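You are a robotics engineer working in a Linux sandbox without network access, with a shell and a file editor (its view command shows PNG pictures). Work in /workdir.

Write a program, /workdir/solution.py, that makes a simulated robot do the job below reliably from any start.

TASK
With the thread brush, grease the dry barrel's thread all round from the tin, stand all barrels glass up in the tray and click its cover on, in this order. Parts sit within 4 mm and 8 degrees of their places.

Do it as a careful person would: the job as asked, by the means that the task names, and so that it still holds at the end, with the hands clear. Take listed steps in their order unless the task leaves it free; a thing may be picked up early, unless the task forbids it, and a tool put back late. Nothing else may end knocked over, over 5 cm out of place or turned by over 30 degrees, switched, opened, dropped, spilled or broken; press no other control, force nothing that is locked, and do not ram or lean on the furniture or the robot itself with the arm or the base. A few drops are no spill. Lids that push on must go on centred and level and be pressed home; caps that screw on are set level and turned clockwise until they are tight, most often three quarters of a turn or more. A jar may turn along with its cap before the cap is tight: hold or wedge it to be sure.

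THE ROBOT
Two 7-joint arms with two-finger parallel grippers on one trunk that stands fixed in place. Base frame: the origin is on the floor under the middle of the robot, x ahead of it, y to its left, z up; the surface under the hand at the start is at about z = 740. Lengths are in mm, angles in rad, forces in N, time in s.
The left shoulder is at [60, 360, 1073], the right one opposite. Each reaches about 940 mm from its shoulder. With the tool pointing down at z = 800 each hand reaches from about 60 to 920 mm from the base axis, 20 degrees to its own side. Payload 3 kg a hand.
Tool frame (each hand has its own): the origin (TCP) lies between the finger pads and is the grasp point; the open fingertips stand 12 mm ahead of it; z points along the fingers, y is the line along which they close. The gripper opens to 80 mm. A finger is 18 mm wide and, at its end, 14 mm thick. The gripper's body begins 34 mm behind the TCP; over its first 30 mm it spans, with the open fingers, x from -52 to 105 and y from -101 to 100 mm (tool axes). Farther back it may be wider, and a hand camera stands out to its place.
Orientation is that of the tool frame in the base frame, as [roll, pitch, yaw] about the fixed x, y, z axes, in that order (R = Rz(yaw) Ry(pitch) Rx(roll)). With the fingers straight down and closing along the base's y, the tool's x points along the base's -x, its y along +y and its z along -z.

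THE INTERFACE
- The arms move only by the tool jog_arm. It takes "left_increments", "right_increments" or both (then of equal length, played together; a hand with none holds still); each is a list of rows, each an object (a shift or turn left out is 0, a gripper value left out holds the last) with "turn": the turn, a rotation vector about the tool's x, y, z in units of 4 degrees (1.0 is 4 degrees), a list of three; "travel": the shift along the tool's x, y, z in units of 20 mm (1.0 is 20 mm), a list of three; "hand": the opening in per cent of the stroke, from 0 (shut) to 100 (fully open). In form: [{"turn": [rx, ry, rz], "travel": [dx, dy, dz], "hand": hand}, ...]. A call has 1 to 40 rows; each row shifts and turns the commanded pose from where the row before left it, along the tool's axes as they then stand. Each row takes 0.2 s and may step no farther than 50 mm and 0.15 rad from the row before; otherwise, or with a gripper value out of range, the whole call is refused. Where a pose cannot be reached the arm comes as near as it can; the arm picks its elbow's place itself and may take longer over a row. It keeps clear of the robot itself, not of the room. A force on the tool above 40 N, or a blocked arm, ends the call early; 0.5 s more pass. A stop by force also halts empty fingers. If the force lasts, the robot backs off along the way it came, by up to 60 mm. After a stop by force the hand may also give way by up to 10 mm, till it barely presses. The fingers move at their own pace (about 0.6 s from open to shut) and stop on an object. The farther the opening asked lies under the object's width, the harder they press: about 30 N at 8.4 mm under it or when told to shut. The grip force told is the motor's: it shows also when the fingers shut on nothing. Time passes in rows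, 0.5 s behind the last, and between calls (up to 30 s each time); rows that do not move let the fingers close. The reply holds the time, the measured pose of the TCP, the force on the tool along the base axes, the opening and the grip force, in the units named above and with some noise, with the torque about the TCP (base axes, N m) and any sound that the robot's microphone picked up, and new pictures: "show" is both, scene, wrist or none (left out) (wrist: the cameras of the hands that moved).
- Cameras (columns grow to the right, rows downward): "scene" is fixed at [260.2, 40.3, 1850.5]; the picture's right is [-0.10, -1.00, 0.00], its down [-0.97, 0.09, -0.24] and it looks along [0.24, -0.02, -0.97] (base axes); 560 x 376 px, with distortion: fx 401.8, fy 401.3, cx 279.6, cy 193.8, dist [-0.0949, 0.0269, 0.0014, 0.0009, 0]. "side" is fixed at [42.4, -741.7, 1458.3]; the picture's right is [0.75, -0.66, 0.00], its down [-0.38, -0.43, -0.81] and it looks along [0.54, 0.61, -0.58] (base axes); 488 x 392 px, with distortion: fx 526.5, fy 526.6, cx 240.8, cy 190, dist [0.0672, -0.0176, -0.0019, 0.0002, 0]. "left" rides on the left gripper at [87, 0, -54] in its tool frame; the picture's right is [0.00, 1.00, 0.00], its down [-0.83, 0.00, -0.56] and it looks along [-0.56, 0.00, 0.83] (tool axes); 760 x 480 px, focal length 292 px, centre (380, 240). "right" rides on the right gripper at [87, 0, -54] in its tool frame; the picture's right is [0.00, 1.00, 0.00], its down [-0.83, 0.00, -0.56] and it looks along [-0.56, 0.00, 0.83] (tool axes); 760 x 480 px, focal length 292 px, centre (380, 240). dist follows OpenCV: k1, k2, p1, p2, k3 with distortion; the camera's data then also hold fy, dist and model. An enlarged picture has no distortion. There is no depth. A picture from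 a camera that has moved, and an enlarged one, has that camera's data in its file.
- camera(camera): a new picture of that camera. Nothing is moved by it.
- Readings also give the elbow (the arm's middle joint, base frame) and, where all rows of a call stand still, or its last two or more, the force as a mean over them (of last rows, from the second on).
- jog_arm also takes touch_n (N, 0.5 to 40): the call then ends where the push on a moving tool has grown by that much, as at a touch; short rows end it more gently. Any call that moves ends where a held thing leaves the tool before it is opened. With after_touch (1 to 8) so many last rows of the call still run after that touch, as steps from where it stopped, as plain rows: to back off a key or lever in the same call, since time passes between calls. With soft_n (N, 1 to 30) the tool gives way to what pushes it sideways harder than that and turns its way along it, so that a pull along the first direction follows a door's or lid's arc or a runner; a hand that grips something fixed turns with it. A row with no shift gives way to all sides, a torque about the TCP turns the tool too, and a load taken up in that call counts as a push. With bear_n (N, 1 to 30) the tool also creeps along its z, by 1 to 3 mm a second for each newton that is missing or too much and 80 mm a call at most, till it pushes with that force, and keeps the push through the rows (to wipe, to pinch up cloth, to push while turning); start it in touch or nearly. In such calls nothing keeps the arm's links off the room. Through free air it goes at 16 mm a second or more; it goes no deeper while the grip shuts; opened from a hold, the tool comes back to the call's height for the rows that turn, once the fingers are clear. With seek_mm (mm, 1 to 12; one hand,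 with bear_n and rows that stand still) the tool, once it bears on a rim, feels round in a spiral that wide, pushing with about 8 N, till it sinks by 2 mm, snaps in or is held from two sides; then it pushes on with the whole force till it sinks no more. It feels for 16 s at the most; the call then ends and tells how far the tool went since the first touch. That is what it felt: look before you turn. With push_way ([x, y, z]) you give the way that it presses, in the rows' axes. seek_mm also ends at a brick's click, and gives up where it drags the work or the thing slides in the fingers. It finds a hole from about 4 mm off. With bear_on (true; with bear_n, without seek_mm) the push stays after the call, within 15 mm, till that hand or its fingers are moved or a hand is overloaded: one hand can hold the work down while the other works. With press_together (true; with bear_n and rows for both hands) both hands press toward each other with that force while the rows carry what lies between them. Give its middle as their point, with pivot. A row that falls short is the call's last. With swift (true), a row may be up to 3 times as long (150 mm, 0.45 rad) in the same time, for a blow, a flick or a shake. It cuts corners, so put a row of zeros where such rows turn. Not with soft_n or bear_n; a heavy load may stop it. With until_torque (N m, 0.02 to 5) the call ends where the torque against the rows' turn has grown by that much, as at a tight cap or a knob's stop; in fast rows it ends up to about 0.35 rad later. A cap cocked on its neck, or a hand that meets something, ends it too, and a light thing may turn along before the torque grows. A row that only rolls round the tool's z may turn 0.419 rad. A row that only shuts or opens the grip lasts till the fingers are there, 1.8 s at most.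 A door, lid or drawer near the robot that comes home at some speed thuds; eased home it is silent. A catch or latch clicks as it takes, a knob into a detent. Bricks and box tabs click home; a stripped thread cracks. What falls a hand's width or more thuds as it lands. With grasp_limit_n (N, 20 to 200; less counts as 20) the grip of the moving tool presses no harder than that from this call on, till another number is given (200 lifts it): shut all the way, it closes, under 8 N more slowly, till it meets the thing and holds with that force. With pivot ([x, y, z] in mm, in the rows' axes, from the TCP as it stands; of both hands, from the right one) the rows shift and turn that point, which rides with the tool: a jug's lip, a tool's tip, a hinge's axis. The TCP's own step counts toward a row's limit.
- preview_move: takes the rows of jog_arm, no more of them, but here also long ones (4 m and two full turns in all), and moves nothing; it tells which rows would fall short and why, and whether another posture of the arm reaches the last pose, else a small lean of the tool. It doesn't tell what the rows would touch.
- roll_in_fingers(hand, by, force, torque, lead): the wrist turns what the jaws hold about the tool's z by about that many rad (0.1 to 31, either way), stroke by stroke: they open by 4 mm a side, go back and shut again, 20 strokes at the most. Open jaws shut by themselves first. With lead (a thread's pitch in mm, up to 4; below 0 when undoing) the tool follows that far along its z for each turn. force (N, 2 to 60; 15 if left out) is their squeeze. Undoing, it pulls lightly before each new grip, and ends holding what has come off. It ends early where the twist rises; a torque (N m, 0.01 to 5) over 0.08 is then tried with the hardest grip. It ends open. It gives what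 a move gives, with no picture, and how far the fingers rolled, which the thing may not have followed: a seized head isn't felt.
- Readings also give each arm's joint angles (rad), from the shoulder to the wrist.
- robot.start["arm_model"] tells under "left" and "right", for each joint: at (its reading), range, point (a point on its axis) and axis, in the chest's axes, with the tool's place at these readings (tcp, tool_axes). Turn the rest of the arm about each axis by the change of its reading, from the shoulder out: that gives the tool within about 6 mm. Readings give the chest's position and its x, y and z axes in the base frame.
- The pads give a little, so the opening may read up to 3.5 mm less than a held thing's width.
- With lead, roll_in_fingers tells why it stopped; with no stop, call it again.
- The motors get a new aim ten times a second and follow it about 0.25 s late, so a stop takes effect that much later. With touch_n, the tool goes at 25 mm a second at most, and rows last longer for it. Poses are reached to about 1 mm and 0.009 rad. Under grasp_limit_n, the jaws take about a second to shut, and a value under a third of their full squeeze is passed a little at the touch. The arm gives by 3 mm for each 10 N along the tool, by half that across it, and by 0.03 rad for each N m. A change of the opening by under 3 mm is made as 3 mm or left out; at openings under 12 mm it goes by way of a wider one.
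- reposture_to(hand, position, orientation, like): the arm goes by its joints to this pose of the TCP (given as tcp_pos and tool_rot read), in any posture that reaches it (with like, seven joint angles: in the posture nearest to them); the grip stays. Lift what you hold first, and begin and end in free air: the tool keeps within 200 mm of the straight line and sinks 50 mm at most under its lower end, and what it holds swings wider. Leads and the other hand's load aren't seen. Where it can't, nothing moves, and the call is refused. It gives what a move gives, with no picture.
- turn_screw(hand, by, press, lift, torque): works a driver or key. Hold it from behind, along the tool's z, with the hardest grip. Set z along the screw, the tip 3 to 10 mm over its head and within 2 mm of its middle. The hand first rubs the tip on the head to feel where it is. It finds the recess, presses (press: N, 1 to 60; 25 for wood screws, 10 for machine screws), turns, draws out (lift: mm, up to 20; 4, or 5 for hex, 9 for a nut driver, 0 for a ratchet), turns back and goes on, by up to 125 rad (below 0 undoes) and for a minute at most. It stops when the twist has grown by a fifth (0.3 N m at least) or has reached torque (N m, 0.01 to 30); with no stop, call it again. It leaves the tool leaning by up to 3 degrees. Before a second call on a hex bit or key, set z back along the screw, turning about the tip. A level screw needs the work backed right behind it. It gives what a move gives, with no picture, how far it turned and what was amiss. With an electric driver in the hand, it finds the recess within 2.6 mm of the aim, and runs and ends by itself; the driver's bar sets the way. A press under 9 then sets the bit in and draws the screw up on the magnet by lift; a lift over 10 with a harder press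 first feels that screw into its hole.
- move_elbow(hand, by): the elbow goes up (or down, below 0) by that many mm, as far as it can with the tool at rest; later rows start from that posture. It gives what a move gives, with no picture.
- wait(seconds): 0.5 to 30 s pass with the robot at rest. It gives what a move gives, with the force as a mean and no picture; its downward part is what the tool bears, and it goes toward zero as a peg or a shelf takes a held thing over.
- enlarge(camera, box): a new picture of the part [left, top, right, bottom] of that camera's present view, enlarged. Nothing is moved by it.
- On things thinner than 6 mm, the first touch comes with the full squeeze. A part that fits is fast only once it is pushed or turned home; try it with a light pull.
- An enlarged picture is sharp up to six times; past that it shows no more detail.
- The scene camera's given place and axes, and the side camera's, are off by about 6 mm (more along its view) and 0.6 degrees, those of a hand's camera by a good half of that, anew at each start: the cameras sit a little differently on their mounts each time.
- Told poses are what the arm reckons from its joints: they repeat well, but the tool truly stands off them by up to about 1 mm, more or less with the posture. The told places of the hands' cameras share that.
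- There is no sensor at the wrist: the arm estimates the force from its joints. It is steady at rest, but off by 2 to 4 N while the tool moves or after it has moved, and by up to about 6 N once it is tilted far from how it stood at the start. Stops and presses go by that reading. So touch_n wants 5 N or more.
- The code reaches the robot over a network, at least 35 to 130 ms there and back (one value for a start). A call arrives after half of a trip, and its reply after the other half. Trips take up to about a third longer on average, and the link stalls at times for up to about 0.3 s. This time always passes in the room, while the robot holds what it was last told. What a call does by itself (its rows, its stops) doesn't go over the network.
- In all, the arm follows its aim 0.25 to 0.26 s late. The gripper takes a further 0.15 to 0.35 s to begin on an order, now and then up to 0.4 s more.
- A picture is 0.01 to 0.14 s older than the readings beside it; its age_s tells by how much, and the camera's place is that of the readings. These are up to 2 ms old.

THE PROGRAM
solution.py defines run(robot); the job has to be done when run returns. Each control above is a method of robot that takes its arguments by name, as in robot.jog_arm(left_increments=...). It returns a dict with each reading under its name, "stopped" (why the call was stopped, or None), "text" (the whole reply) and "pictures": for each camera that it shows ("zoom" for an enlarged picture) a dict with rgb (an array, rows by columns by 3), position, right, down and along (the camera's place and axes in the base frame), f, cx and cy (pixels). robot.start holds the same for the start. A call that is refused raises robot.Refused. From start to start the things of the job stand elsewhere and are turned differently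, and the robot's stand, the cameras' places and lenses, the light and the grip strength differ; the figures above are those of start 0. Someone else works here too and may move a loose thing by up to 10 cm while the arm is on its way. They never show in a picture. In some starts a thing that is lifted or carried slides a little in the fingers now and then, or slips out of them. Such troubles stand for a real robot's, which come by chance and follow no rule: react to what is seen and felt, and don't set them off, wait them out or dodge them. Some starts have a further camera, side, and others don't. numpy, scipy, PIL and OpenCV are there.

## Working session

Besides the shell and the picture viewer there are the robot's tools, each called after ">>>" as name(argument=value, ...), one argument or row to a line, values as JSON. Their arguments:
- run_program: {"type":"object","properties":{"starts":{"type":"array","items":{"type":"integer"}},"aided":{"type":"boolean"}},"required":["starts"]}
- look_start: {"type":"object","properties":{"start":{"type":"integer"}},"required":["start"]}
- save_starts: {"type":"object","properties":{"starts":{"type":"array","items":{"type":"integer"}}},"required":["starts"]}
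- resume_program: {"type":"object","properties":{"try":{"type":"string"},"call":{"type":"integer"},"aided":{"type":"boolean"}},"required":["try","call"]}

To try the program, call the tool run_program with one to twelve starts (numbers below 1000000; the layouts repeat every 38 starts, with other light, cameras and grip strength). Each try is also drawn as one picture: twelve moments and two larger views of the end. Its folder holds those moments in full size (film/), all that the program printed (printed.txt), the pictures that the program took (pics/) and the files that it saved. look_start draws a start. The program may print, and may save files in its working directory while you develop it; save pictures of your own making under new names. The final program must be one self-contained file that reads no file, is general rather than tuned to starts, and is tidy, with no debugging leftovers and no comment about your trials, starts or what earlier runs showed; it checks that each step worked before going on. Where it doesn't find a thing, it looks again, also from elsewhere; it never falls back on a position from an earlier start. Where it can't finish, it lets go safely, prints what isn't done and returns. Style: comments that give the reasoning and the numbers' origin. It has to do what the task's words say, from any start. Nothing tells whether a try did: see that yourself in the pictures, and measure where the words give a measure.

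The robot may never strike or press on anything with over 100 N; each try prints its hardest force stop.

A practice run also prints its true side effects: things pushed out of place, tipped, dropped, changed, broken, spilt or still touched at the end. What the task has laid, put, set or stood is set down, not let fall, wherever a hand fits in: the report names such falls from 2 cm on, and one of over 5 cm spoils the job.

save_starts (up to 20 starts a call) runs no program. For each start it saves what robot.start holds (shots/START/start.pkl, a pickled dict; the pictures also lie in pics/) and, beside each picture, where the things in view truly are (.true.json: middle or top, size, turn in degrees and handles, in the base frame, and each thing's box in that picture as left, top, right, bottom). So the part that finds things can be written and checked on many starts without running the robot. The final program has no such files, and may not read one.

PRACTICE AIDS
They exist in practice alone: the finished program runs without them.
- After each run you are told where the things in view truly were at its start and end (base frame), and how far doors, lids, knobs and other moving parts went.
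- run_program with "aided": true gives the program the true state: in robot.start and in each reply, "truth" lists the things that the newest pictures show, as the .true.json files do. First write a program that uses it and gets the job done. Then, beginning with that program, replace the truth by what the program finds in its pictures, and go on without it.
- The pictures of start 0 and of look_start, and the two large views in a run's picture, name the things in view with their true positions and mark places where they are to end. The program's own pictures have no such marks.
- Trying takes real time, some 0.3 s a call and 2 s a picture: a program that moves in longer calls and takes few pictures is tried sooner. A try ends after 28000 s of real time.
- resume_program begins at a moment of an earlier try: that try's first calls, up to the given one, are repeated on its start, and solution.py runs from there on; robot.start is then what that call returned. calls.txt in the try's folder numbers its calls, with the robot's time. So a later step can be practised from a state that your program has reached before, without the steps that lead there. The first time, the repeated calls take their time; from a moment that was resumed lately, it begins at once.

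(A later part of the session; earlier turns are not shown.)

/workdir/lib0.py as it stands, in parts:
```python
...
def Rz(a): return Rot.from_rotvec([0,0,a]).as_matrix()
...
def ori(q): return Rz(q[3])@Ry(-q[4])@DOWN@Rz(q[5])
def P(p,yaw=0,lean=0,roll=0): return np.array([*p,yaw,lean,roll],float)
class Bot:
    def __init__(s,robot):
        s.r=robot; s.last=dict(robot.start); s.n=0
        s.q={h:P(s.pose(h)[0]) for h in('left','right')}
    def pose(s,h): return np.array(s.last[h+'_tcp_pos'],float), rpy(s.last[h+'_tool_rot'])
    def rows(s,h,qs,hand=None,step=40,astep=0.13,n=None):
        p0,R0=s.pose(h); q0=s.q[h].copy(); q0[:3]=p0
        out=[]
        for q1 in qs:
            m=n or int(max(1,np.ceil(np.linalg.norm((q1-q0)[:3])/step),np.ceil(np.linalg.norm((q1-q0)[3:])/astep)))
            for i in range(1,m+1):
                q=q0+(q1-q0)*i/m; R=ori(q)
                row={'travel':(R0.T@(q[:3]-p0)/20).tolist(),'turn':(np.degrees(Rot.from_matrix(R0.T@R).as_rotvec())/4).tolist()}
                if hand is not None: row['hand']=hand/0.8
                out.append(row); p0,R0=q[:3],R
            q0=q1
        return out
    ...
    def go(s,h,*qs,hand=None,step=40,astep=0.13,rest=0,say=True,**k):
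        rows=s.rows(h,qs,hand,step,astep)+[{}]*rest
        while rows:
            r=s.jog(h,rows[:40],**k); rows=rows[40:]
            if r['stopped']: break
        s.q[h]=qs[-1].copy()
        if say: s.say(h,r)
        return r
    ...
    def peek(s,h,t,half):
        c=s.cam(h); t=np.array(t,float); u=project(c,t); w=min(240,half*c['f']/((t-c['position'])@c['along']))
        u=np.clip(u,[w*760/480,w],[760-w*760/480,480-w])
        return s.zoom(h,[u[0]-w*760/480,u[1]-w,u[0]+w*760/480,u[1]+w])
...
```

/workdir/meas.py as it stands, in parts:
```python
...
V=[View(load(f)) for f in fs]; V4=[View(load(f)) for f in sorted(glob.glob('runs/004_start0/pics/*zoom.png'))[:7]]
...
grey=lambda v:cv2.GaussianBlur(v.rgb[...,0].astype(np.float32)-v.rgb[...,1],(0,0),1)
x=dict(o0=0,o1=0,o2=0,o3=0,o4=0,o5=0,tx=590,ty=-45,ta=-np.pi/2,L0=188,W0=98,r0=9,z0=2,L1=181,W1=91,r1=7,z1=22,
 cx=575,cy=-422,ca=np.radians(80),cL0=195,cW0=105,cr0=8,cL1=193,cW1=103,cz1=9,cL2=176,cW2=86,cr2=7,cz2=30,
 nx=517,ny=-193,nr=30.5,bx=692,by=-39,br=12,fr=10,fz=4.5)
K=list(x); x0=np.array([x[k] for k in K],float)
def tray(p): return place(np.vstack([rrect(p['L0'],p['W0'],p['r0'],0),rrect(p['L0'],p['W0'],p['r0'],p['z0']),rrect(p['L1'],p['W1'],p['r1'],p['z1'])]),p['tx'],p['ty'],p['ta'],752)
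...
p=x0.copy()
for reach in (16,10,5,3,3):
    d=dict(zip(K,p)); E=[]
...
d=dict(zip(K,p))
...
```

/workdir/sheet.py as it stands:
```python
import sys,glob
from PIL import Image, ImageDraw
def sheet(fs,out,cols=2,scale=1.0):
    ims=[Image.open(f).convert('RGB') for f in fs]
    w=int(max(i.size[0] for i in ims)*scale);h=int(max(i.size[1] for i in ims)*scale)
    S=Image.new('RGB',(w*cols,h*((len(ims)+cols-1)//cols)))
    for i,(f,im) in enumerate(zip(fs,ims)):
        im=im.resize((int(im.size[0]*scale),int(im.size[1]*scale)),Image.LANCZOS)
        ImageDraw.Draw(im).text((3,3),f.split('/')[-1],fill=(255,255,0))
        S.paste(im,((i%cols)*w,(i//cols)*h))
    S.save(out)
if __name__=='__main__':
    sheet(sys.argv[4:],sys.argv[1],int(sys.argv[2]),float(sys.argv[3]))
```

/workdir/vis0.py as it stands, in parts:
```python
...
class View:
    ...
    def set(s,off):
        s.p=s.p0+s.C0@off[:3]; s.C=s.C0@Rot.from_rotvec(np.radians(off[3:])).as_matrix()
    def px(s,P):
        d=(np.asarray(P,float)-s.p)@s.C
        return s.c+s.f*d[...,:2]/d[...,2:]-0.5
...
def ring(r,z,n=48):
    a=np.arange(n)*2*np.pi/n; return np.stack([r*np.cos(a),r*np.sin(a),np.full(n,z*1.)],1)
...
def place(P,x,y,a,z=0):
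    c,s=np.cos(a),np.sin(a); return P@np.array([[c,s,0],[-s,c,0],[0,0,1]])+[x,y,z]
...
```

View /workdir/view/a.png

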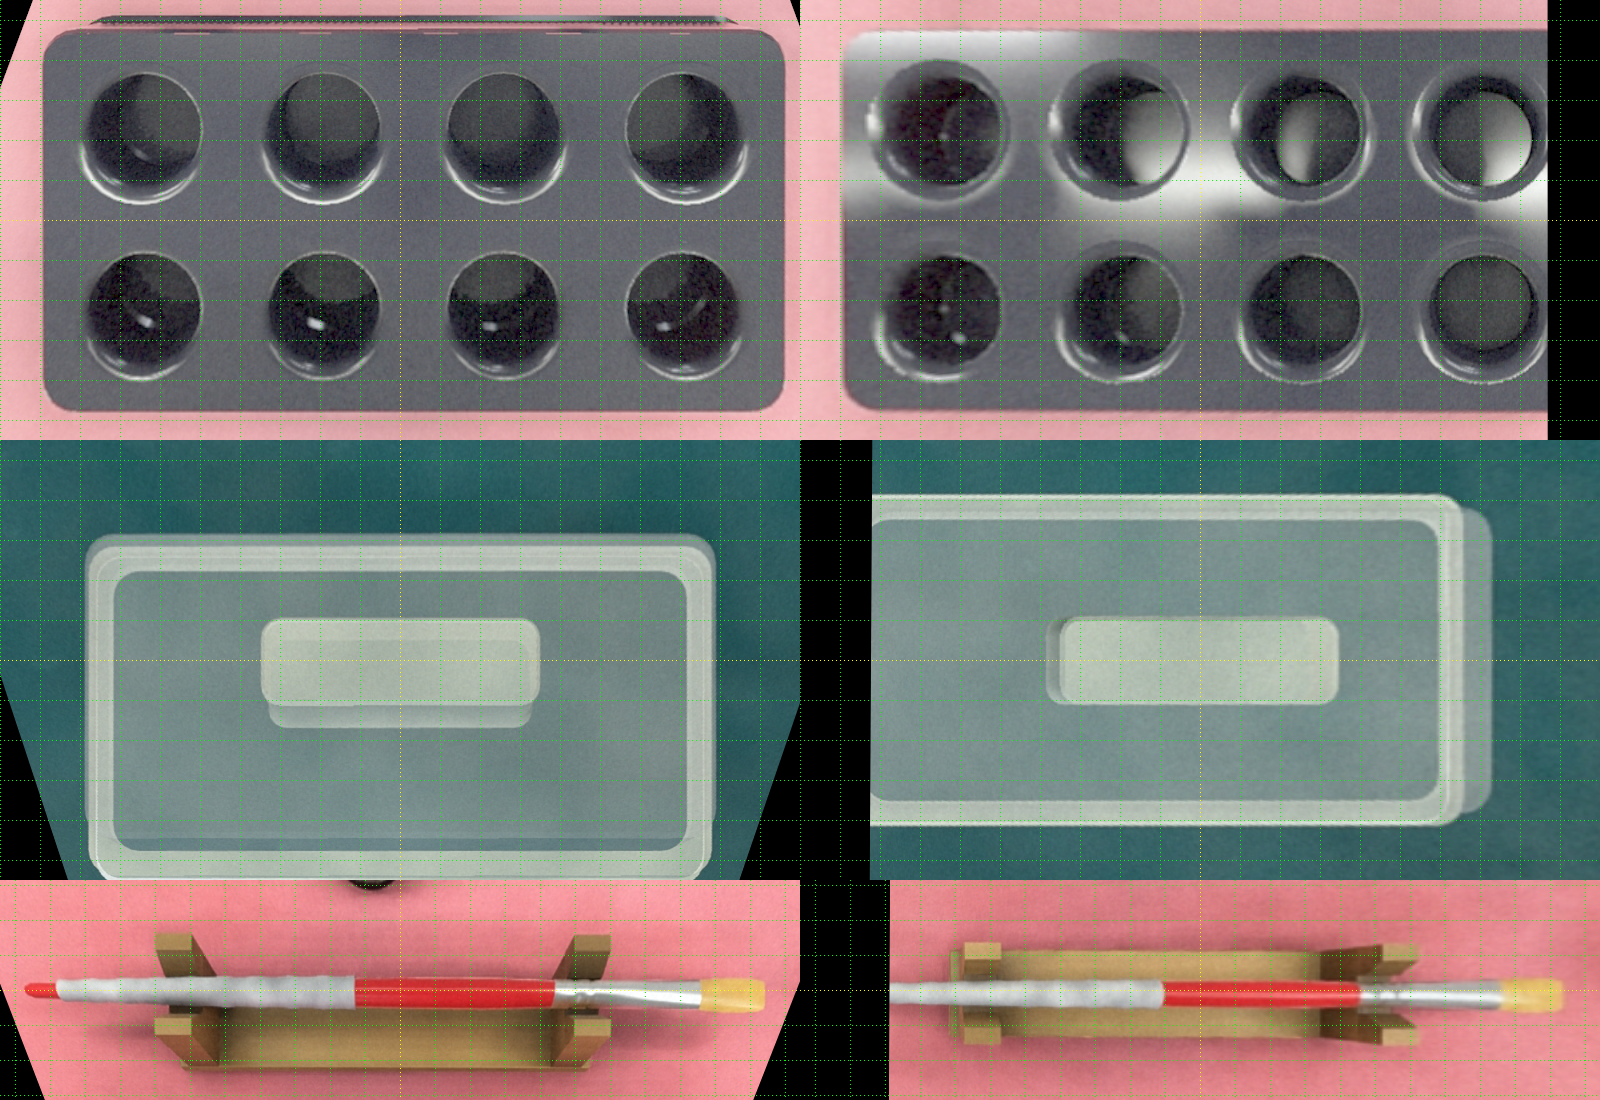

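```bash
cd /workdir; sed -i 's/L1=181,W1=91,r1=7/L1=185.5,W1=95.5,r1=8/; s/for reach in (16,10,5,3,3)/for reach in (5,4,3,3,3)/; s/o0=0,o1=0,o2=0,o3=0,o4=0,o5=0,tx=590/o0=-0.5,o1=-2,o2=6,o3=0.17,o4=0.4,o5=-0.09,tx=589/; s/cx=575,cy=-422,/cx=574.4,cy=-422.9,/; s/cL1=193,cW1=103/cL1=191.1,cW1=101.5/; s/cL2=176,cW2=86/cL2=173.6,cW2=83.5/; s/bx=692,by=-39,/bx=690.7,by=-39.5,/; s/ty=-45,/ty=-45.6,/' meas.py
cat >> meas.py <<'E'
def draw(v,curves,gamma=1):
    v.set(p[:6]); im=(255*(v.rgb/255.)**gamma).astype(np.uint8).copy()
    for c in curves:
        for u in v.px(c): cv2.circle(im,(int(round(u[0])),int(round(u[1]))),1,(0,255,0),-1)
    return im
a=draw(V[14],[place(ring(r,z,36),426.3,75.6,0,752) for r,z in((10,0),(12,5),(12,20),(12,36))])
b=draw(V4[3],[place(ring(r,z,60),516.3,-193.6,0,752) for r,z in((30.5,20),(28.5,20),(28.5,17),(30,0))])
c=draw(V[15],[tray(d)]+[place(ring(r,z,40)+[i*45,j*45,0],d['tx'],d['ty'],d['ta'],752) for i in(-1.5,-.5,.5,1.5) for j in(-.5,.5) for r,z in((16,22),)],.5)
e=draw(V[3],[tray(d)]+[place(ring(r,z,40)+[i*45,j*45,0],d['tx'],d['ty'],d['ta'],752) for i in(-1.5,-.5,.5,1.5) for j in(-.5,.5) for r,z in((16,22),(13,3))],.5)
Image.fromarray(np.vstack([np.hstack([a,b]),np.hstack([c,e])])).save('view/a.png')
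E
python3 meas.py
```

```text
5 [0.09, 0.11, 0.09, 0.1, 0.03, 0.07, 0.05, 0.05, 0.05, 0.06, 0.09, 0.14, 0.11]
4 [0.09, 0.13, 0.1, 0.1, 0.03, 0.07, 0.05, 0.04, 0.04, 0.05, 0.09, 0.13, 0.12]
3 [0.07, 0.13, 0.12, 0.09, 0.03, 0.06, 0.05, 0.04, 0.04, 0.06, 0.08, 0.12, 0.13]
3 [0.06, 0.13, 0.12, 0.08, 0.03, 0.05, 0.05, 0.04, 0.04, 0.06, 0.09, 0.11, 0.12]
3 [0.06, 0.14, 0.11, 0.08, 0.03, 0.06, 0.05, 0.04, 0.04, 0.06, 0.09, 0.12, 0.12]
{'o0': -0.332, 'o1': -2.182, 'o2': 6.015, 'o3': 0.117, 'o4': 0.331, 'o5': -0.02, 'tx': 588.989, 'ty': -45.851, 'ta': -1.569, 'L0': 187.41, 'W0': 98.761, 'r0': 9.781, 'z0': 1.934, 'L1': 185.607, 'W1': 95.686, 'r1': 8.461, 'z1': 20.856, 'cx': 574.407, 'cy': -422.913, 'ca': 1.397, 'cL0': 195.737, 'cW0': 105.236, 'cr0': 8.496, 'cL1': 191.307, 'cW1': 101.514, 'cz1': 9.313, 'cL2': 173.433, 'cW2': 83.227, 'cr2': 8.033, 'cz2': 29.386, 'nx': 517.0, 'ny': -193.0, 'nr': 30.5, 'bx': 690.819, 'by': -39.62, 'br': 11.811, 'fr': 10.054, 'fz': 5.178}
```

View /workdir/view/a.png

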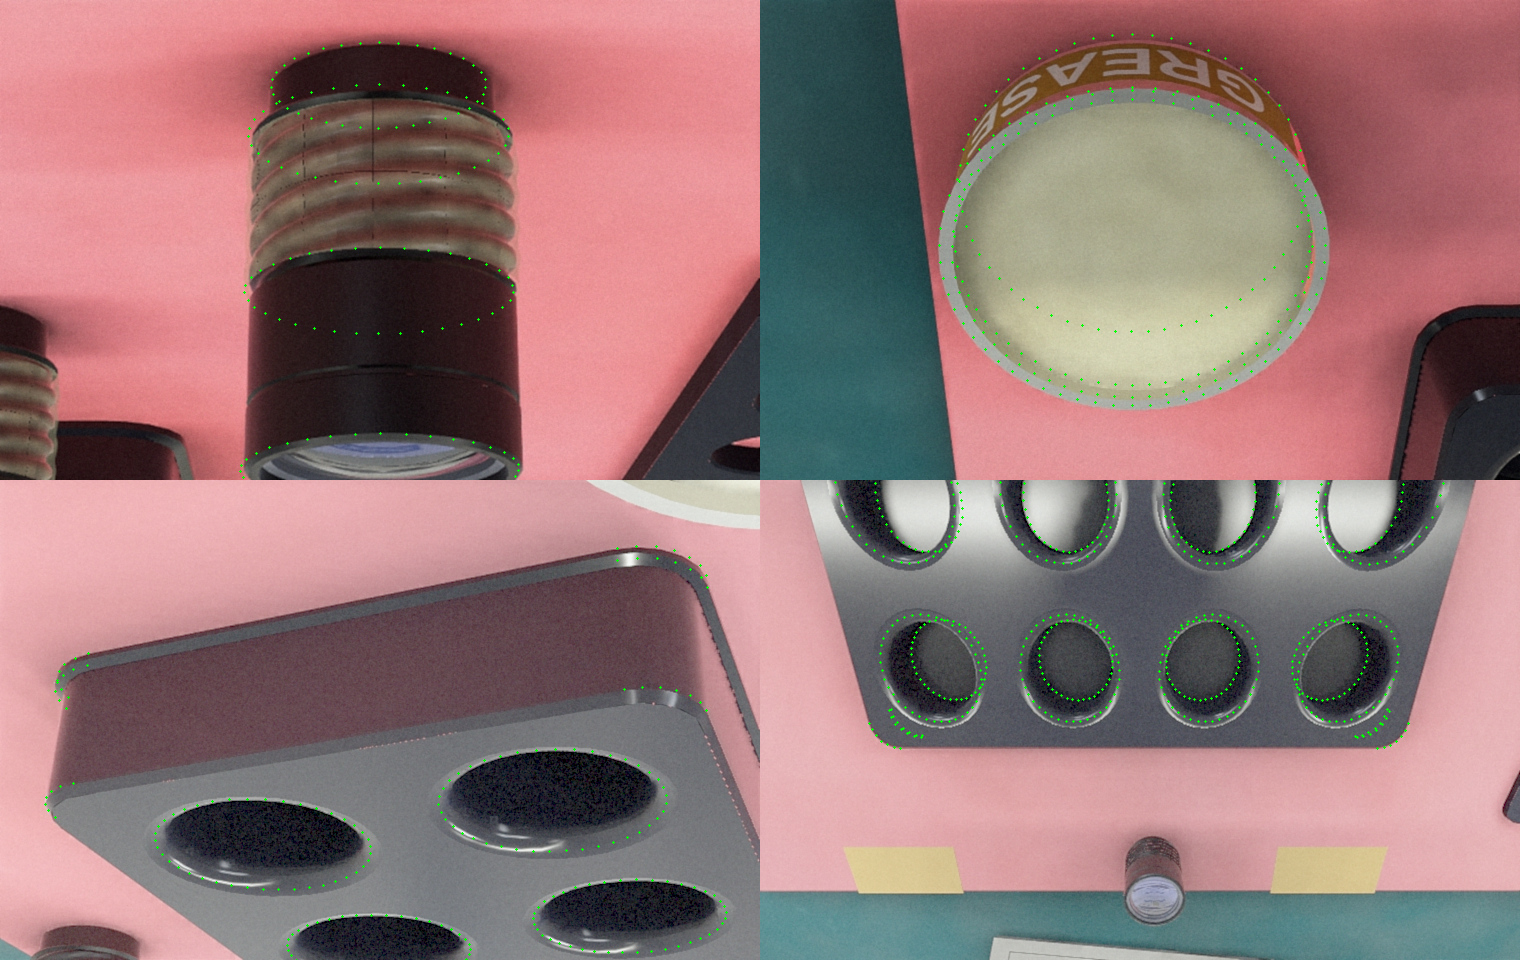

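```bash
cd /workdir
python3 - <<'E'
s=open('/workdir/lib0.py').read()
s=s.replace("""        p0,R0=s.pose(h); q0=s.q[h].copy(); q0[:3]=p0
""","""        p0,R0=s.cmd[h]; q0=s.q[h].copy(); q0[:3]=p0
""").replace("""        s.q={h:P(s.pose(h)[0]) for h in('left','right')}
""","""        s.q={h:P(s.pose(h)[0]) for h in('left','right')}
        s.cmd={h:s.pose(h) for h in s.q}
        for h in s.q:
            R=s.pose(h)[1]; y=R[:,1]; s.q[h][3]=np.arctan2(-y[0],y[1]); z=Rz(-s.q[h][3])@R[:,2]; s.q[h][4]=np.arctan2(z[0],-z[2])
""").replace("""        s.q[h]=qs[-1].copy()
""","""        s.q[h]=qs[-1].copy(); s.cmd[h]=(s.q[h][:3].copy(),ori(s.q[h]))
        if r['stopped'] or 'out of reach' in r['text']: s.cmd[h]=s.pose(h)
""")
open('/workdir/lib0.py','w').write(s)
E
cat > solution.py <<'E'
exec(open('/workdir/lib0.py').read())
def run(robot):
    b=Bot(robot); L,R='left','right'
    T={t['name']:t for t in robot.start['truth']}
    d=np.array(T['dry barrel']['centre']); br=np.array(T['thread brush']['centre']); tin=np.array(T['grease tin']['centre'])
    b.go(R,P((450,-250,950)))
    b.go(L,P((600,100,950)),P((d[0],d[1],840)),hand=40)
    b.go(L,P((d[0],d[1],784)),step=15,rest=1)
    b.go(L,P((d[0],d[1],784)),hand=0,rest=4,grasp_limit_n=30)
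    b.peek(L,(d[0],d[1],775),35)
    b.go(L,P((d[0],d[1],900)),P((520,120,900)),step=25)
    g=np.radians(17); H=np.pi/2
    gp=br+[0,-25,0]
    b.go(R,P(gp+[0,0,70],H,g),hand=28)
    b.go(R,P(gp,H,g),step=15,rest=1)
    b.go(R,P(gp,H,g),hand=0,rest=4,grasp_limit_n=40)
    robot.camera(camera=R)
    b.go(R,P(gp+[0,0,70],H,g),step=20)
    tip=np.array([-130*np.cos(g),0,130*np.sin(g)])
    def at(p,el,yaw=H):
        q=P((0,0,0),yaw,g+el); q[:3]=np.array(p)-ori(q)@tip; return q
    el=np.radians(-40)
    b.go(R,at((tin[0],tin[1],800),el))
    for z in (780,773,770,768,766,764,762):
        r=b.go(R,at((tin[0],tin[1],z),el),step=8,rest=3,touch_n=8)
        b.peek(R,(tin[0],tin[1],z+8),25)
        if r['stopped']: break
    b.go(R,at((tin[0],tin[1],800),el),step=15)
    b.peek(R,(tin[0],tin[1],805),25)
    print([ (t['name'],t['centre'],{k:v for k,v in t.items() if k not in('name','centre','size','yaw','tilt','foot_top_z','box')}) for t in b.last['truth'] if t['name'] in('thread brush','grease tin','dry barrel')])
    el=np.radians(20)
    b.go(R,at((520,60,880.5),el))
    for y in (100,106,109,111,113):
        r=b.go(R,at((520,y,880.5),el),step=8,rest=3,touch_n=8)
        b.peek(R,(520,108,880),22)
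        if r['stopped']: break
    b.go(R,at((520,90,880.5),el),step=8)
    b.peek(R,(520,108,880),22)
E
```

```text
(no output)
```

>>> run_program(
  starts=[0],
  aided=true,
)

```text
start 0: the program ran to its end; ended at 52 s after 41 calls; force stops 0; side effects: tu dry is still touched; picture: runs/007_start0/film.png
truly, at the start (base frame, mm): thread brush middle [420.0, -95.0, 774.0], turned 90.0 degrees; dry barrel middle [692.0, -39.0, 770.0], turned -128.0 degrees; small blister tray middle [590.0, -45.0, 763.0], turned -90.0 degrees; finished barrel middle [427.0, 76.0, 770.0], turned 19.0 degrees; finished barrel middle [493.0, 280.0, 770.0], turned -170.0 degrees; finished barrel middle [499.0, 26.0, 770.0], turned -10.0 degrees; finished barrel middle [677.0, 278.0, 770.0], turned -40.0 degrees; finished barrel middle [476.0, -104.0, 770.0], turned -99.0 degrees; finished barrel middle [708.0, 184.0, 770.0], turned -34.0 degrees; finished barrel middle [586.0, 253.0, 770.0], turned -30.0 degrees; small clear cover middle [575.0, -422.0, 762.0], turned 80.0 degrees; grease tin middle [517.0, -193.0, 762.0], turned -81.0 degrees; lot hole plate middle [575.0, 165.0, 754.0], turned -94.0 degrees; tray leaflet middle [860.0, 80.0, 873.0], turned -96.0 degrees
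truly, at the end (base frame, mm): thread brush middle [520.0, -9.0, 846.0], turned 90.0 degrees; dry barrel middle [520.0, 120.0, 885.0], turned -127.0 degrees; small blister tray middle [590.0, -45.0, 763.0], turned -90.0 degrees; finished barrel middle [427.0, 76.0, 770.0], turned 19.0 degrees; finished barrel middle [493.0, 280.0, 770.0], turned -170.0 degrees; finished barrel middle [499.0, 26.0, 770.0], turned -10.0 degrees; finished barrel middle [677.0, 278.0, 770.0], turned -40.0 degrees; finished barrel middle [476.0, -104.0, 770.0], turned -99.0 degrees; finished barrel middle [708.0, 184.0, 770.0], turned -34.0 degrees; finished barrel middle [586.0, 253.0, 770.0], turned -30.0 degrees; small clear cover middle [575.0, -422.0, 762.0], turned 80.0 degrees; lot hole plate middle [575.0, 165.0, 754.0], turned -94.0 degrees; grease tin middle [517.0, -193.0, 762.0], turned -81.0 degrees; tray leaflet middle [860.0, 80.0, 873.0], turned -96.0 degrees
844.      1.57    0.3     0.  ] err [-0.4 -0.2 -0.9] [-0.002 -0.001  0.004] None F [1.2, 0.3, -1.3] w 7.5 30.8 t 22.6 
right [ 517.   -292.59  883.56    1.57   -0.4     0.  ] err [-0.4  0.5 -0.9] [-0.002 -0.001 -0.003] None F [0.0, 0.2, -1.2] w 7.5 30.0 t 25.2 
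right [ 517.   -292.59  863.56    1.57   -0.4     0.  ] err [-0.1  0.6 -0.5] [-0.002 -0.001 -0.003] None F [-0.1, 0.7, -1.2] w 7.5 29.7 t 28.0 
right [ 517.   -292.59  856.56    1.57   -0.4     0.  ] err [-0.1 -0.  -0.3] [-0.002 -0.001 -0.003] None F [0.3, 0.0, -1.1] w 7.5 29.8 t 29.6 
right [ 517.   -292.59  853.56    1.57   -0.4     0.  ] err [-0.2 -0.  -0.2] [-0.002 -0.001 -0.003] None F [0.4, 0.1, -1.3] w 7.5 30.1 t 31.1 
right [ 517.   -292.59  851.56    1.57   -0.4     0.  ] err [ 0.2 -0.1  0.6] [ 0.003 -0.003 -0.006] None F [1.0, -0.9, 1.1] w 7.5 30.0 t 32.6 
right [ 517.   -292.59  849.56    1.57   -0.4     0.  ] err [ 0.6 -0.3  1. ] [ 0.003 -0.001 -0.003] None F [0.2, -1.4, 1.6] w 7.5 30.5 t 34.2 
right [ 517.   -292.59  847.56    1.57   -0.4     0.  ] err [ 0.5 -0.2  0.4] [-0.001 -0.001 -0.003] None F [0.7, 0.5, -0.3] w 7.5 30.7 t 35.7 
right [ 517.   -292.59  845.56    1.57   -0.4     0.  ] err [ 0.6 -0.5  1.3] [ 0.003 -0.001 -0.003] None F [0.3, -1.0, 2.3] w 7.5 30.1 t 37.2 
right [ 517.   -292.59  883.56    1.57   -0.4     0.  ] err [0.2 0.2 0. ] [-0.002 -0.001 -0.003] None F [0.2, 0.1, -1.9] w 7.5 30.0 t 38.5 
[('thread brush', [517.0, -272.0, 869.0], {}), ('dry barrel', [520.0, 120.0, 885.0], {}), ('grease tin', [517.0, -193.0, 762.0], {})]
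right [520.   -62.16 836.04   1.57   0.65   0.  ] err [ 0.2  0.5 -0.6] [ 0.002 -0.001 -0.003] None F [0.2, 0.2, -0.1] w 7.5 30.0 t 41.1 
right [520.   -22.16 836.04   1.57   0.65   0.  ] err [-0.4 -0.  -0.5] [ 0.    -0.001 -0.003] None F [1.0, -0.2, -0.7] w 7.5 30.5 t 44.0 
right [520.   -16.16 836.04   1.57   0.65   0.  ] err [-0.5 -0.3 -0.2] [ 0.    -0.001 -0.003] None F [0.8, 0.2, -1.6] w 7.5 29.8 t 45.5 
right [520.   -13.16 836.04   1.57   0.65   0.  ] err [-0.3 -0.4 -0.4] [ 0.    -0.001 -0.003] None F [0.2, 0.0, -1.3] w 7.5 30.0 t 47.0 
right [520.   -11.16 836.04   1.57   0.65   0.  ] err [ 0.1 -0.6 -0.3] [ 0.    -0.001 -0.003] None F [0.5, -1.8, -1.7] w 7.5 30.0 t 48.5 
right [520.    -9.16 836.04   1.57   0.65   0.  ] err [ 0.1 -1.8 -0.5] [ 0.003 -0.    -0.   ] None F [0.8, -3.4, -1.7] w 7.5 30.0 t 50.0 
right [520.   -32.16 836.04   1.57   0.65   0.  ] err [-0.5  0.2 -0.3] [ 0.002 -0.001  0.003] None F [0.8, 0.6, -0.2] w 7.5 30.5 t 51.4
```

```bash
cd /workdir; d=$(ls -d runs/*/ | tail -1); cat $d/printed.txt | cut -c1-330; python3 sheet.py view/a.png 4 0.55 $(ls $d/pics/*.png | grep -v 000_)
```

```text
right [ 450. -250.  950.    0.    0.    0.] err [-0.3 -0.3 -0.3] [ 0.002 -0.004  0.   ] None F [-0.4, -0.5, 0.0] w 79.9 0.0 t 1.8 
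left [692. -39. 840.   0.   0.   0.] err [0.8 0.6 1.8] [0.001 0.    0.002] None F [-2.1, 1.5, 0.3] w 40.1 0.0 t 5.8 
left [692. -39. 784.   0.   0.   0.] err [0.2 0.4 1.2] [0.001 0.    0.001] None F [-0.5, 1.0, 3.2] w 40.1 0.1 t 8.1 
left [692. -39. 784.   0.   0.   0.] err [-0.5 -0.1  1.1] [0.001 0.    0.001] None F [-1.4, 0.2, 2.4] w 22.8 29.8 t 10.3 
left [520. 120. 900.   0.   0.   0.] err [-0.1  0.2  0.4] [0.001 0.    0.002] None F [-1.0, -0.6, 0.4] w 22.8 30.1 t 14.0 
right [ 420.   -120.    844.      1.57    0.3     0.  ] err [-0.3  0.4 -0.9] [-0.002  0.001  0.007] None F [0.1, -0.5, -0.1] w 28.2 0.0 t 17.2 
right [ 420.   -120.    774.      1.57    0.3     0.  ] err [-0.1  0.  -0.6] [-0.002 -0.001  0.004] None F [0.5, 0.5, -0.4] w 28.2 0.0 t 19.0 
right [ 420.   -120.    774.      1.57    0.3     0.  ] err [-0.1  0.  -0.5] [-0.002 -0.001  0.004] None F [0.5, 0.5, -0.3] w 7.5 29.9 t 21.0 
right [ 420.   -120.    844.      1.57    0.3     0.  ] err [-0.4 -0.2 -0.9] [-0.002 -0.001  0.004] None F [1.2, 0.3, -1.3] w 7.5 30.8 t 22.6 
right [ 517.   -292.59  883.56    1.57   -0.4     0.  ] err [-0.4  0.5 -0.9] [-0.002 -0.001 -0.003] None F [0.0, 0.2, -1.2] w 7.5 30.0 t 25.2 
right [ 517.   -292.59  863.56    1.57   -0.4     0.  ] err [-0.1  0.6 -0.5] [-0.002 -0.001 -0.003] None F [-0.1, 0.7, -1.2] w 7.5 29.7 t 28.0 
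right [ 517.   -292.59  856.56    1.57   -0.4     0.  ] err [-0.1 -0.  -0.3] [-0.002 -0.001 -0.003] None F [0.3, 0.0, -1.1] w 7.5 29.8 t 29.6 
right [ 517.   -292.59  853.56    1.57   -0.4     0.  ] err [-0.2 -0.  -0.2] [-0.002 -0.001 -0.003] None F [0.4, 0.1, -1.3] w 7.5 30.1 t 31.1 
right [ 517.   -292.59  851.56    1.57   -0.4     0.  ] err [ 0.2 -0.1  0.6] [ 0.003 -0.003 -0.006] None F [1.0, -0.9, 1.1] w 7.5 30.0 t 32.6 
right [ 517.   -292.59  849.56    1.57   -0.4     0.  ] err [ 0.6 -0.3  1. ] [ 0.003 -0.001 -0.003] None F [0.2, -1.4, 1.6] w 7.5 30.5 t 34.2 
right [ 517.   -292.59  847.56    1.57   -0.4     0.  ] err [ 0.5 -0.2  0.4] [-0.001 -0.001 -0.003] None F [0.7, 0.5, -0.3] w 7.5 30.7 t 35.7 
right [ 517.   -292.59  845.56    1.57   -0.4     0.  ] err [ 0.6 -0.5  1.3] [ 0.003 -0.001 -0.003] None F [0.3, -1.0, 2.3] w 7.5 30.1 t 37.2 
right [ 517.   -292.59  883.56    1.57   -0.4     0.  ] err [0.2 0.2 0. ] [-0.002 -0.001 -0.003] None F [0.2, 0.1, -1.9] w 7.5 30.0 t 38.5 
[('thread brush', [517.0, -272.0, 869.0], {}), ('dry barrel', [520.0, 120.0, 885.0], {}), ('grease tin', [517.0, -193.0, 762.0], {})]
right [520.   -62.16 836.04   1.57   0.65   0.  ] err [ 0.2  0.5 -0.6] [ 0.002 -0.001 -0.003] None F [0.2, 0.2, -0.1] w 7.5 30.0 t 41.1 
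right [520.   -22.16 836.04   1.57   0.65   0.  ] err [-0.4 -0.  -0.5] [ 0.    -0.001 -0.003] None F [1.0, -0.2, -0.7] w 7.5 30.5 t 44.0 
right [520.   -16.16 836.04   1.57   0.65   0.  ] err [-0.5 -0.3 -0.2] [ 0.    -0.001 -0.003] None F [0.8, 0.2, -1.6] w 7.5 29.8 t 45.5 
right [520.   -13.16 836.04   1.57   0.65   0.  ] err [-0.3 -0.4 -0.4] [ 0.    -0.001 -0.003] None F [0.2, 0.0, -1.3] w 7.5 30.0 t 47.0 
right [520.   -11.16 836.04   1.57   0.65   0.  ] err [ 0.1 -0.6 -0.3] [ 0.    -0.001 -0.003] None F [0.5, -1.8, -1.7] w 7.5 30.0 t 48.5 
right [520.    -9.16 836.04   1.57   0.65   0.  ] err [ 0.1 -1.8 -0.5] [ 0.003 -0.    -0.   ] None F [0.8, -3.4, -1.7] w 7.5 30.0 t 50.0 
right [520.   -32.16 836.04   1.57   0.65   0.  ] err [-0.5  0.2 -0.3] [ 0.002 -0.001  0.003] None F [0.8, 0.6, -0.2] w 7.5 30.5 t 51.4 
```

View /workdir/view/a.png

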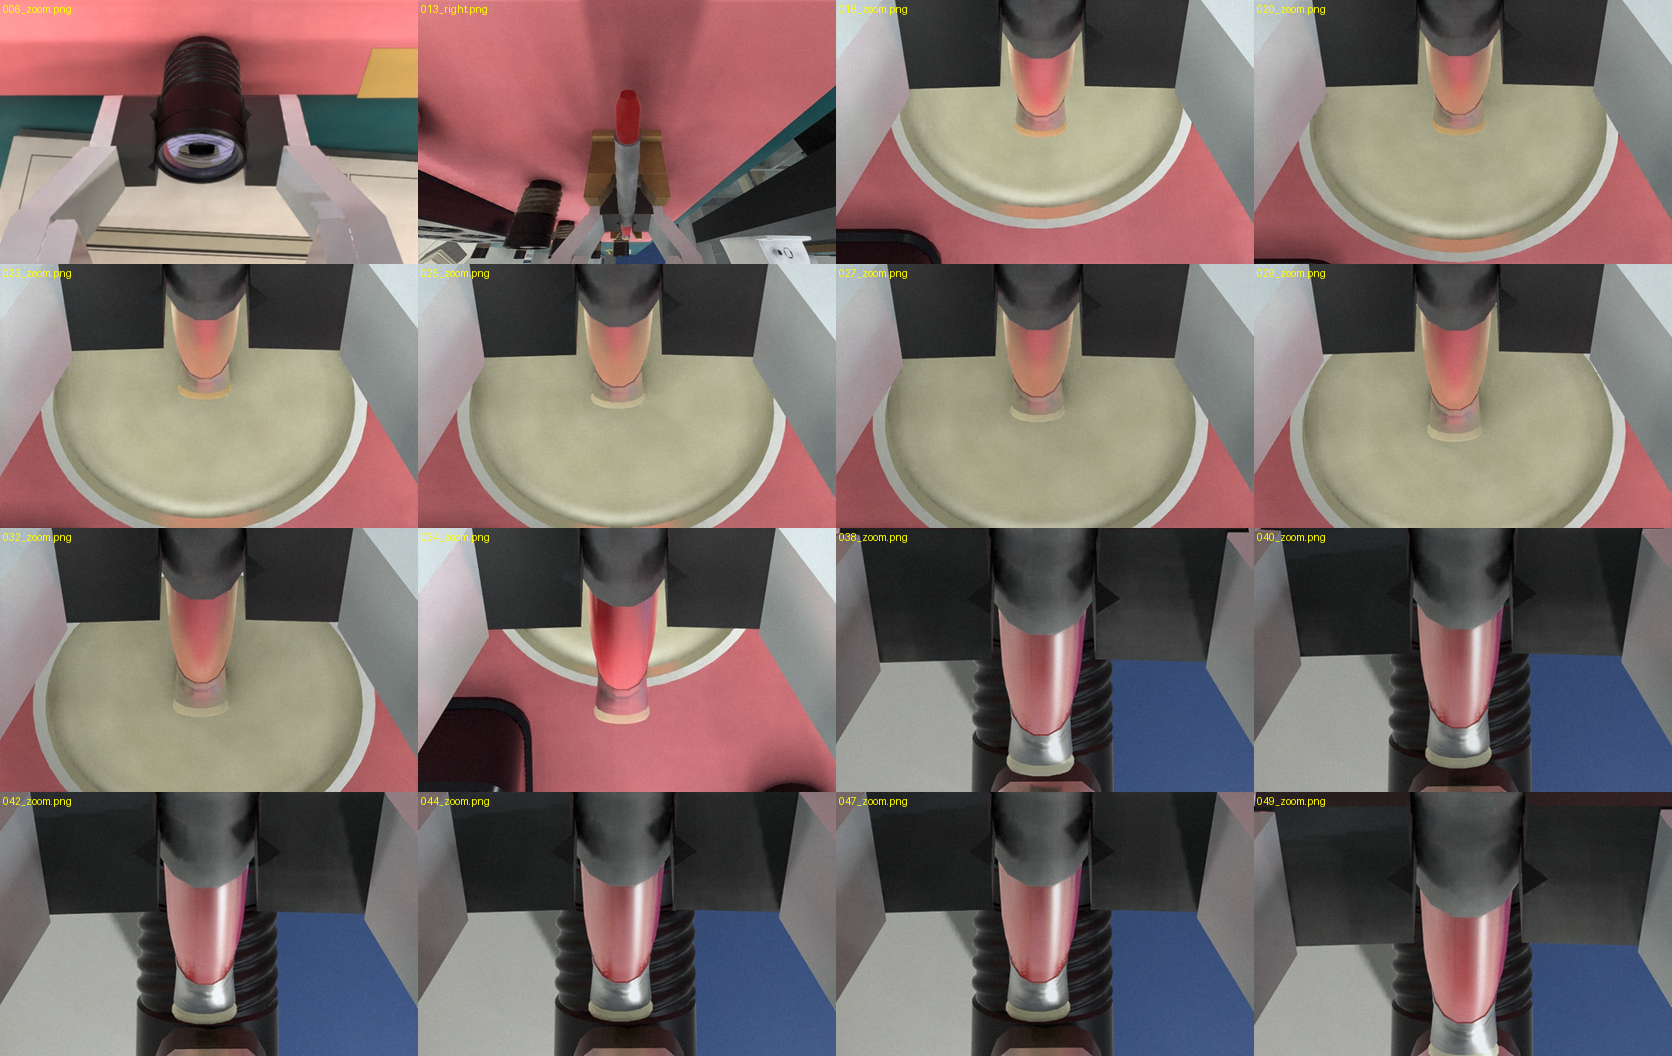

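```bash
cd /workdir; cat runs/007_start0/calls.txt | sed -n 10,16p; cat > solution.py <<'E'
exec(open('/workdir/lib0.py').read())
def run(robot):
    b=Bot(robot); L,R='left','right'
    tin=np.array([517,-193,762.])
    g=np.radians(17); H=np.pi/2
    tip=np.array([-130*np.cos(g),0,130*np.sin(g)])
    def at(p,el,yaw=H):
        q=P((0,0,0),yaw,g+el); q[:3]=np.array(p)-ori(q)@tip; return q
    def show(t=(520,108,880)): b.peek(L,t,22)
    el=np.radians(20)
    b.go(R,at((520,60,880.5),el),at((520,100,880.5),el)); show()
    b.go(R,at((520,60,880.5),el))
    el=np.radians(-40)
    b.go(R,at((tin[0],tin[1],840),el),at((tin[0],tin[1],780),el))
    b.go(R,at((tin[0],tin[1],768),el),step=8,rest=3)
    b.go(R,at((tin[0],tin[1],830),el),step=15)
    el=np.radians(20)
    b.go(R,at((520,60,880.5),el))
    for y in (100,106,108,109.5):
        r=b.go(R,at((520,y,880.5),el),step=8,rest=3)
        show()
    for a in (0.5,1.2):
        b.go(L,P((520,120,900),a),astep=.1); show((520,120,880))
    b.go(R,at((520,95,880.5),el),step=8)
    show((520,120,880))
    b.go(R,at((560,85,880.5),el))
    b.peek(R,(520,120,880),22)
    b.go(L,P((520,120,900),-1.0))
    show((520,120,880))
E
```

```text
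10 21.1 s camera
11 22.6 s jog_arm
12 25.2 s jog_arm
13 28.0 s jog_arm
14 28.1 s enlarge
15 29.6 s jog_arm
16 29.7 s enlarge
```

>>> resume_program(
  try="runs/007_start0",
  call=11,
  aided=true,
)

```text
start 0: the program ran to its end; ended at 51 s after 25 calls; force stops 0; side effects: tu dry is still touched; picture: runs/008_start0/film.png
truly, at the start (base frame, mm): thread brush middle [420.0, -95.0, 774.0], turned 90.0 degrees; dry barrel middle [692.0, -39.0, 770.0], turned -128.0 degrees; small blister tray middle [590.0, -45.0, 763.0], turned -90.0 degrees; finished barrel middle [427.0, 76.0, 770.0], turned 19.0 degrees; finished barrel middle [493.0, 280.0, 770.0], turned -170.0 degrees; finished barrel middle [499.0, 26.0, 770.0], turned -10.0 degrees; finished barrel middle [677.0, 278.0, 770.0], turned -40.0 degrees; finished barrel middle [476.0, -104.0, 770.0], turned -99.0 degrees; finished barrel middle [708.0, 184.0, 770.0], turned -34.0 degrees; finished barrel middle [586.0, 253.0, 770.0], turned -30.0 degrees; small clear cover middle [575.0, -422.0, 762.0], turned 80.0 degrees; grease tin middle [517.0, -193.0, 762.0], turned -81.0 degrees; lot hole plate middle [575.0, 165.0, 754.0], turned -94.0 degrees; tray leaflet middle [860.0, 80.0, 873.0], turned -96.0 degrees
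truly, at the end (base frame, mm): thread brush middle [561.0, -14.0, 846.0], turned 90.0 degrees; dry barrel middle [520.0, 119.0, 885.0], turned 176.0 degrees; small blister tray middle [590.0, -45.0, 763.0], turned -90.0 degrees; finished barrel middle [427.0, 76.0, 770.0], turned 19.0 degrees; finished barrel middle [493.0, 280.0, 770.0], turned -170.0 degrees; finished barrel middle [499.0, 26.0, 770.0], turned -10.0 degrees; finished barrel middle [677.0, 278.0, 770.0], turned -40.0 degrees; finished barrel middle [476.0, -104.0, 770.0], turned -99.0 degrees; finished barrel middle [708.0, 184.0, 770.0], turned -34.0 degrees; finished barrel middle [586.0, 253.0, 770.0], turned -30.0 degrees; small clear cover middle [575.0, -422.0, 762.0], turned 80.0 degrees; lot hole plate middle [575.0, 165.0, 754.0], turned -94.0 degrees; grease tin middle [517.0, -193.0, 762.0], turned -81.0 degrees; tray leaflet middle [860.0, 80.0, 873.0], turned -96.0 degrees
right [520.   -22.16 836.04   1.57   0.65   0.  ] err [0.5 0.5 0.4] [ 0.005  0.003 -0.002] None F [0.0, 0.8, -0.6] w 7.5 29.5 t 24.2 
right [520.   -62.16 836.04   1.57   0.65   0.  ] err [-0.4  0.9  0.7] [ 0.005  0.003 -0.002] None F [-0.1, 0.6, 0.0] w 7.5 29.9 t 25.1 
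right [ 517.   -292.59  863.56    1.57   -0.4     0.  ] err [ 0.  -0.2  0.2] [ 0.003 -0.001 -0.002] None F [-1.3, 0.9, -1.6] w 7.5 29.8 t 27.9 
right [ 517.   -292.59  851.56    1.57   -0.4     0.  ] err [-0.3 -0.2  0.6] [ 0.003  0.    -0.004] None F [0.5, -0.5, -1.1] w 7.5 29.5 t 29.5 
right [ 517.   -292.59  913.56    1.57   -0.4     0.  ] err [0.1 0.6 0.6] [ 0.003 -0.    -0.002] None F [-0.8, -0.2, -1.8] w 7.5 30.0 t 31.1 
right [520.   -62.16 836.04   1.57   0.65   0.  ] err [0.6 0.7 0.9] [ 0.003  0.    -0.002] None F [0.9, 0.6, -0.8] w 7.5 30.5 t 33.6 
right [520.   -22.16 836.04   1.57   0.65   0.  ] err [0.  0.3 0.4] [ 0.003 -0.    -0.003] None F [0.3, 0.0, -1.2] w 7.5 30.1 t 35.8 
right [520.   -16.16 836.04   1.57   0.65   0.  ] err [1.  0.6 0.4] [ 0.004 -0.    -0.001] None F [0.5, -0.2, -1.7] w 7.5 30.0 t 37.4 
right [520.   -14.16 836.04   1.57   0.65   0.  ] err [0.3 0.2 0.6] [ 0.004 -0.    -0.001] None F [0.7, -1.7, -1.9] w 7.5 30.0 t 38.9 
right [520.   -12.66 836.04   1.57   0.65   0.  ] err [ 0.4 -0.7  0.7] [ 0.006 -0.    -0.001] None F [0.5, -4.4, -2.2] w 7.5 29.5 t 40.4 
left [520.  120.  900.    0.5   0.    0. ] err [0.  0.6 0.2] [ 0.     0.001 -0.   ] None F [-3.6, 4.5, 3.2] w 22.8 29.7 t 42.1 
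left [520.  120.  900.    1.2   0.    0. ] err [-0.4  0.4  0.2] [ 0.     0.006 -0.   ] None F [-1.9, 3.3, 0.4] w 22.8 30.2 t 44.2 
right [520.   -27.16 836.04   1.57   0.65   0.  ] err [ 0.2 -0.   0.8] [ 0.003 -0.    -0.003] None F [-0.2, 1.4, -1.2] w 7.5 30.3 t 45.3 
right [560.   -37.16 836.04   1.57   0.65   0.  ] err [0.6 0.3 0.4] [ 0.003  0.    -0.001] None F [-1.4, 0.5, -0.4] w 7.5 30.3 t 46.5 
left [520. 120. 900.  -1.   0.   0.] err [0.3 0.2 0. ] [0.001 0.002 0.006] None F [-2.4, -0.8, 0.4] w 22.8 30.5 t 50.6
```

```bash
cd /workdir; d=$(ls -d runs/*/ | tail -1); echo $d; cat $d/printed.txt | cut -c1-330 | head -12; python3 sheet.py view/a.png 4 0.55 $(ls $d/pics/*zoom.png | tail -10)
```

```text
runs/008_start0/
right [520.   -22.16 836.04   1.57   0.65   0.  ] err [0.5 0.5 0.4] [ 0.005  0.003 -0.002] None F [0.0, 0.8, -0.6] w 7.5 29.5 t 24.2 
right [520.   -62.16 836.04   1.57   0.65   0.  ] err [-0.4  0.9  0.7] [ 0.005  0.003 -0.002] None F [-0.1, 0.6, 0.0] w 7.5 29.9 t 25.1 
right [ 517.   -292.59  863.56    1.57   -0.4     0.  ] err [ 0.  -0.2  0.2] [ 0.003 -0.001 -0.002] None F [-1.3, 0.9, -1.6] w 7.5 29.8 t 27.9 
right [ 517.   -292.59  851.56    1.57   -0.4     0.  ] err [-0.3 -0.2  0.6] [ 0.003  0.    -0.004] None F [0.5, -0.5, -1.1] w 7.5 29.5 t 29.5 
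right [ 517.   -292.59  913.56    1.57   -0.4     0.  ] err [0.1 0.6 0.6] [ 0.003 -0.    -0.002] None F [-0.8, -0.2, -1.8] w 7.5 30.0 t 31.1 
right [520.   -62.16 836.04   1.57   0.65   0.  ] err [0.6 0.7 0.9] [ 0.003  0.    -0.002] None F [0.9, 0.6, -0.8] w 7.5 30.5 t 33.6 
right [520.   -22.16 836.04   1.57   0.65   0.  ] err [0.  0.3 0.4] [ 0.003 -0.    -0.003] None F [0.3, 0.0, -1.2] w 7.5 30.1 t 35.8 
right [520.   -16.16 836.04   1.57   0.65   0.  ] err [1.  0.6 0.4] [ 0.004 -0.    -0.001] None F [0.5, -0.2, -1.7] w 7.5 30.0 t 37.4 
right [520.   -14.16 836.04   1.57   0.65   0.  ] err [0.3 0.2 0.6] [ 0.004 -0.    -0.001] None F [0.7, -1.7, -1.9] w 7.5 30.0 t 38.9 
right [520.   -12.66 836.04   1.57   0.65   0.  ] err [ 0.4 -0.7  0.7] [ 0.006 -0.    -0.001] None F [0.5, -4.4, -2.2] w 7.5 29.5 t 40.4 
left [520.  120.  900.    0.5   0.    0. ] err [0.  0.6 0.2] [ 0.     0.001 -0.   ] None F [-3.6, 4.5, 3.2] w 22.8 29.7 t 42.1 
left [520.  120.  900.    1.2   0.    0. ] err [-0.4  0.4  0.2] [ 0.     0.006 -0.   ] None F [-1.9, 3.3, 0.4] w 22.8 30.2 t 44.2 
```

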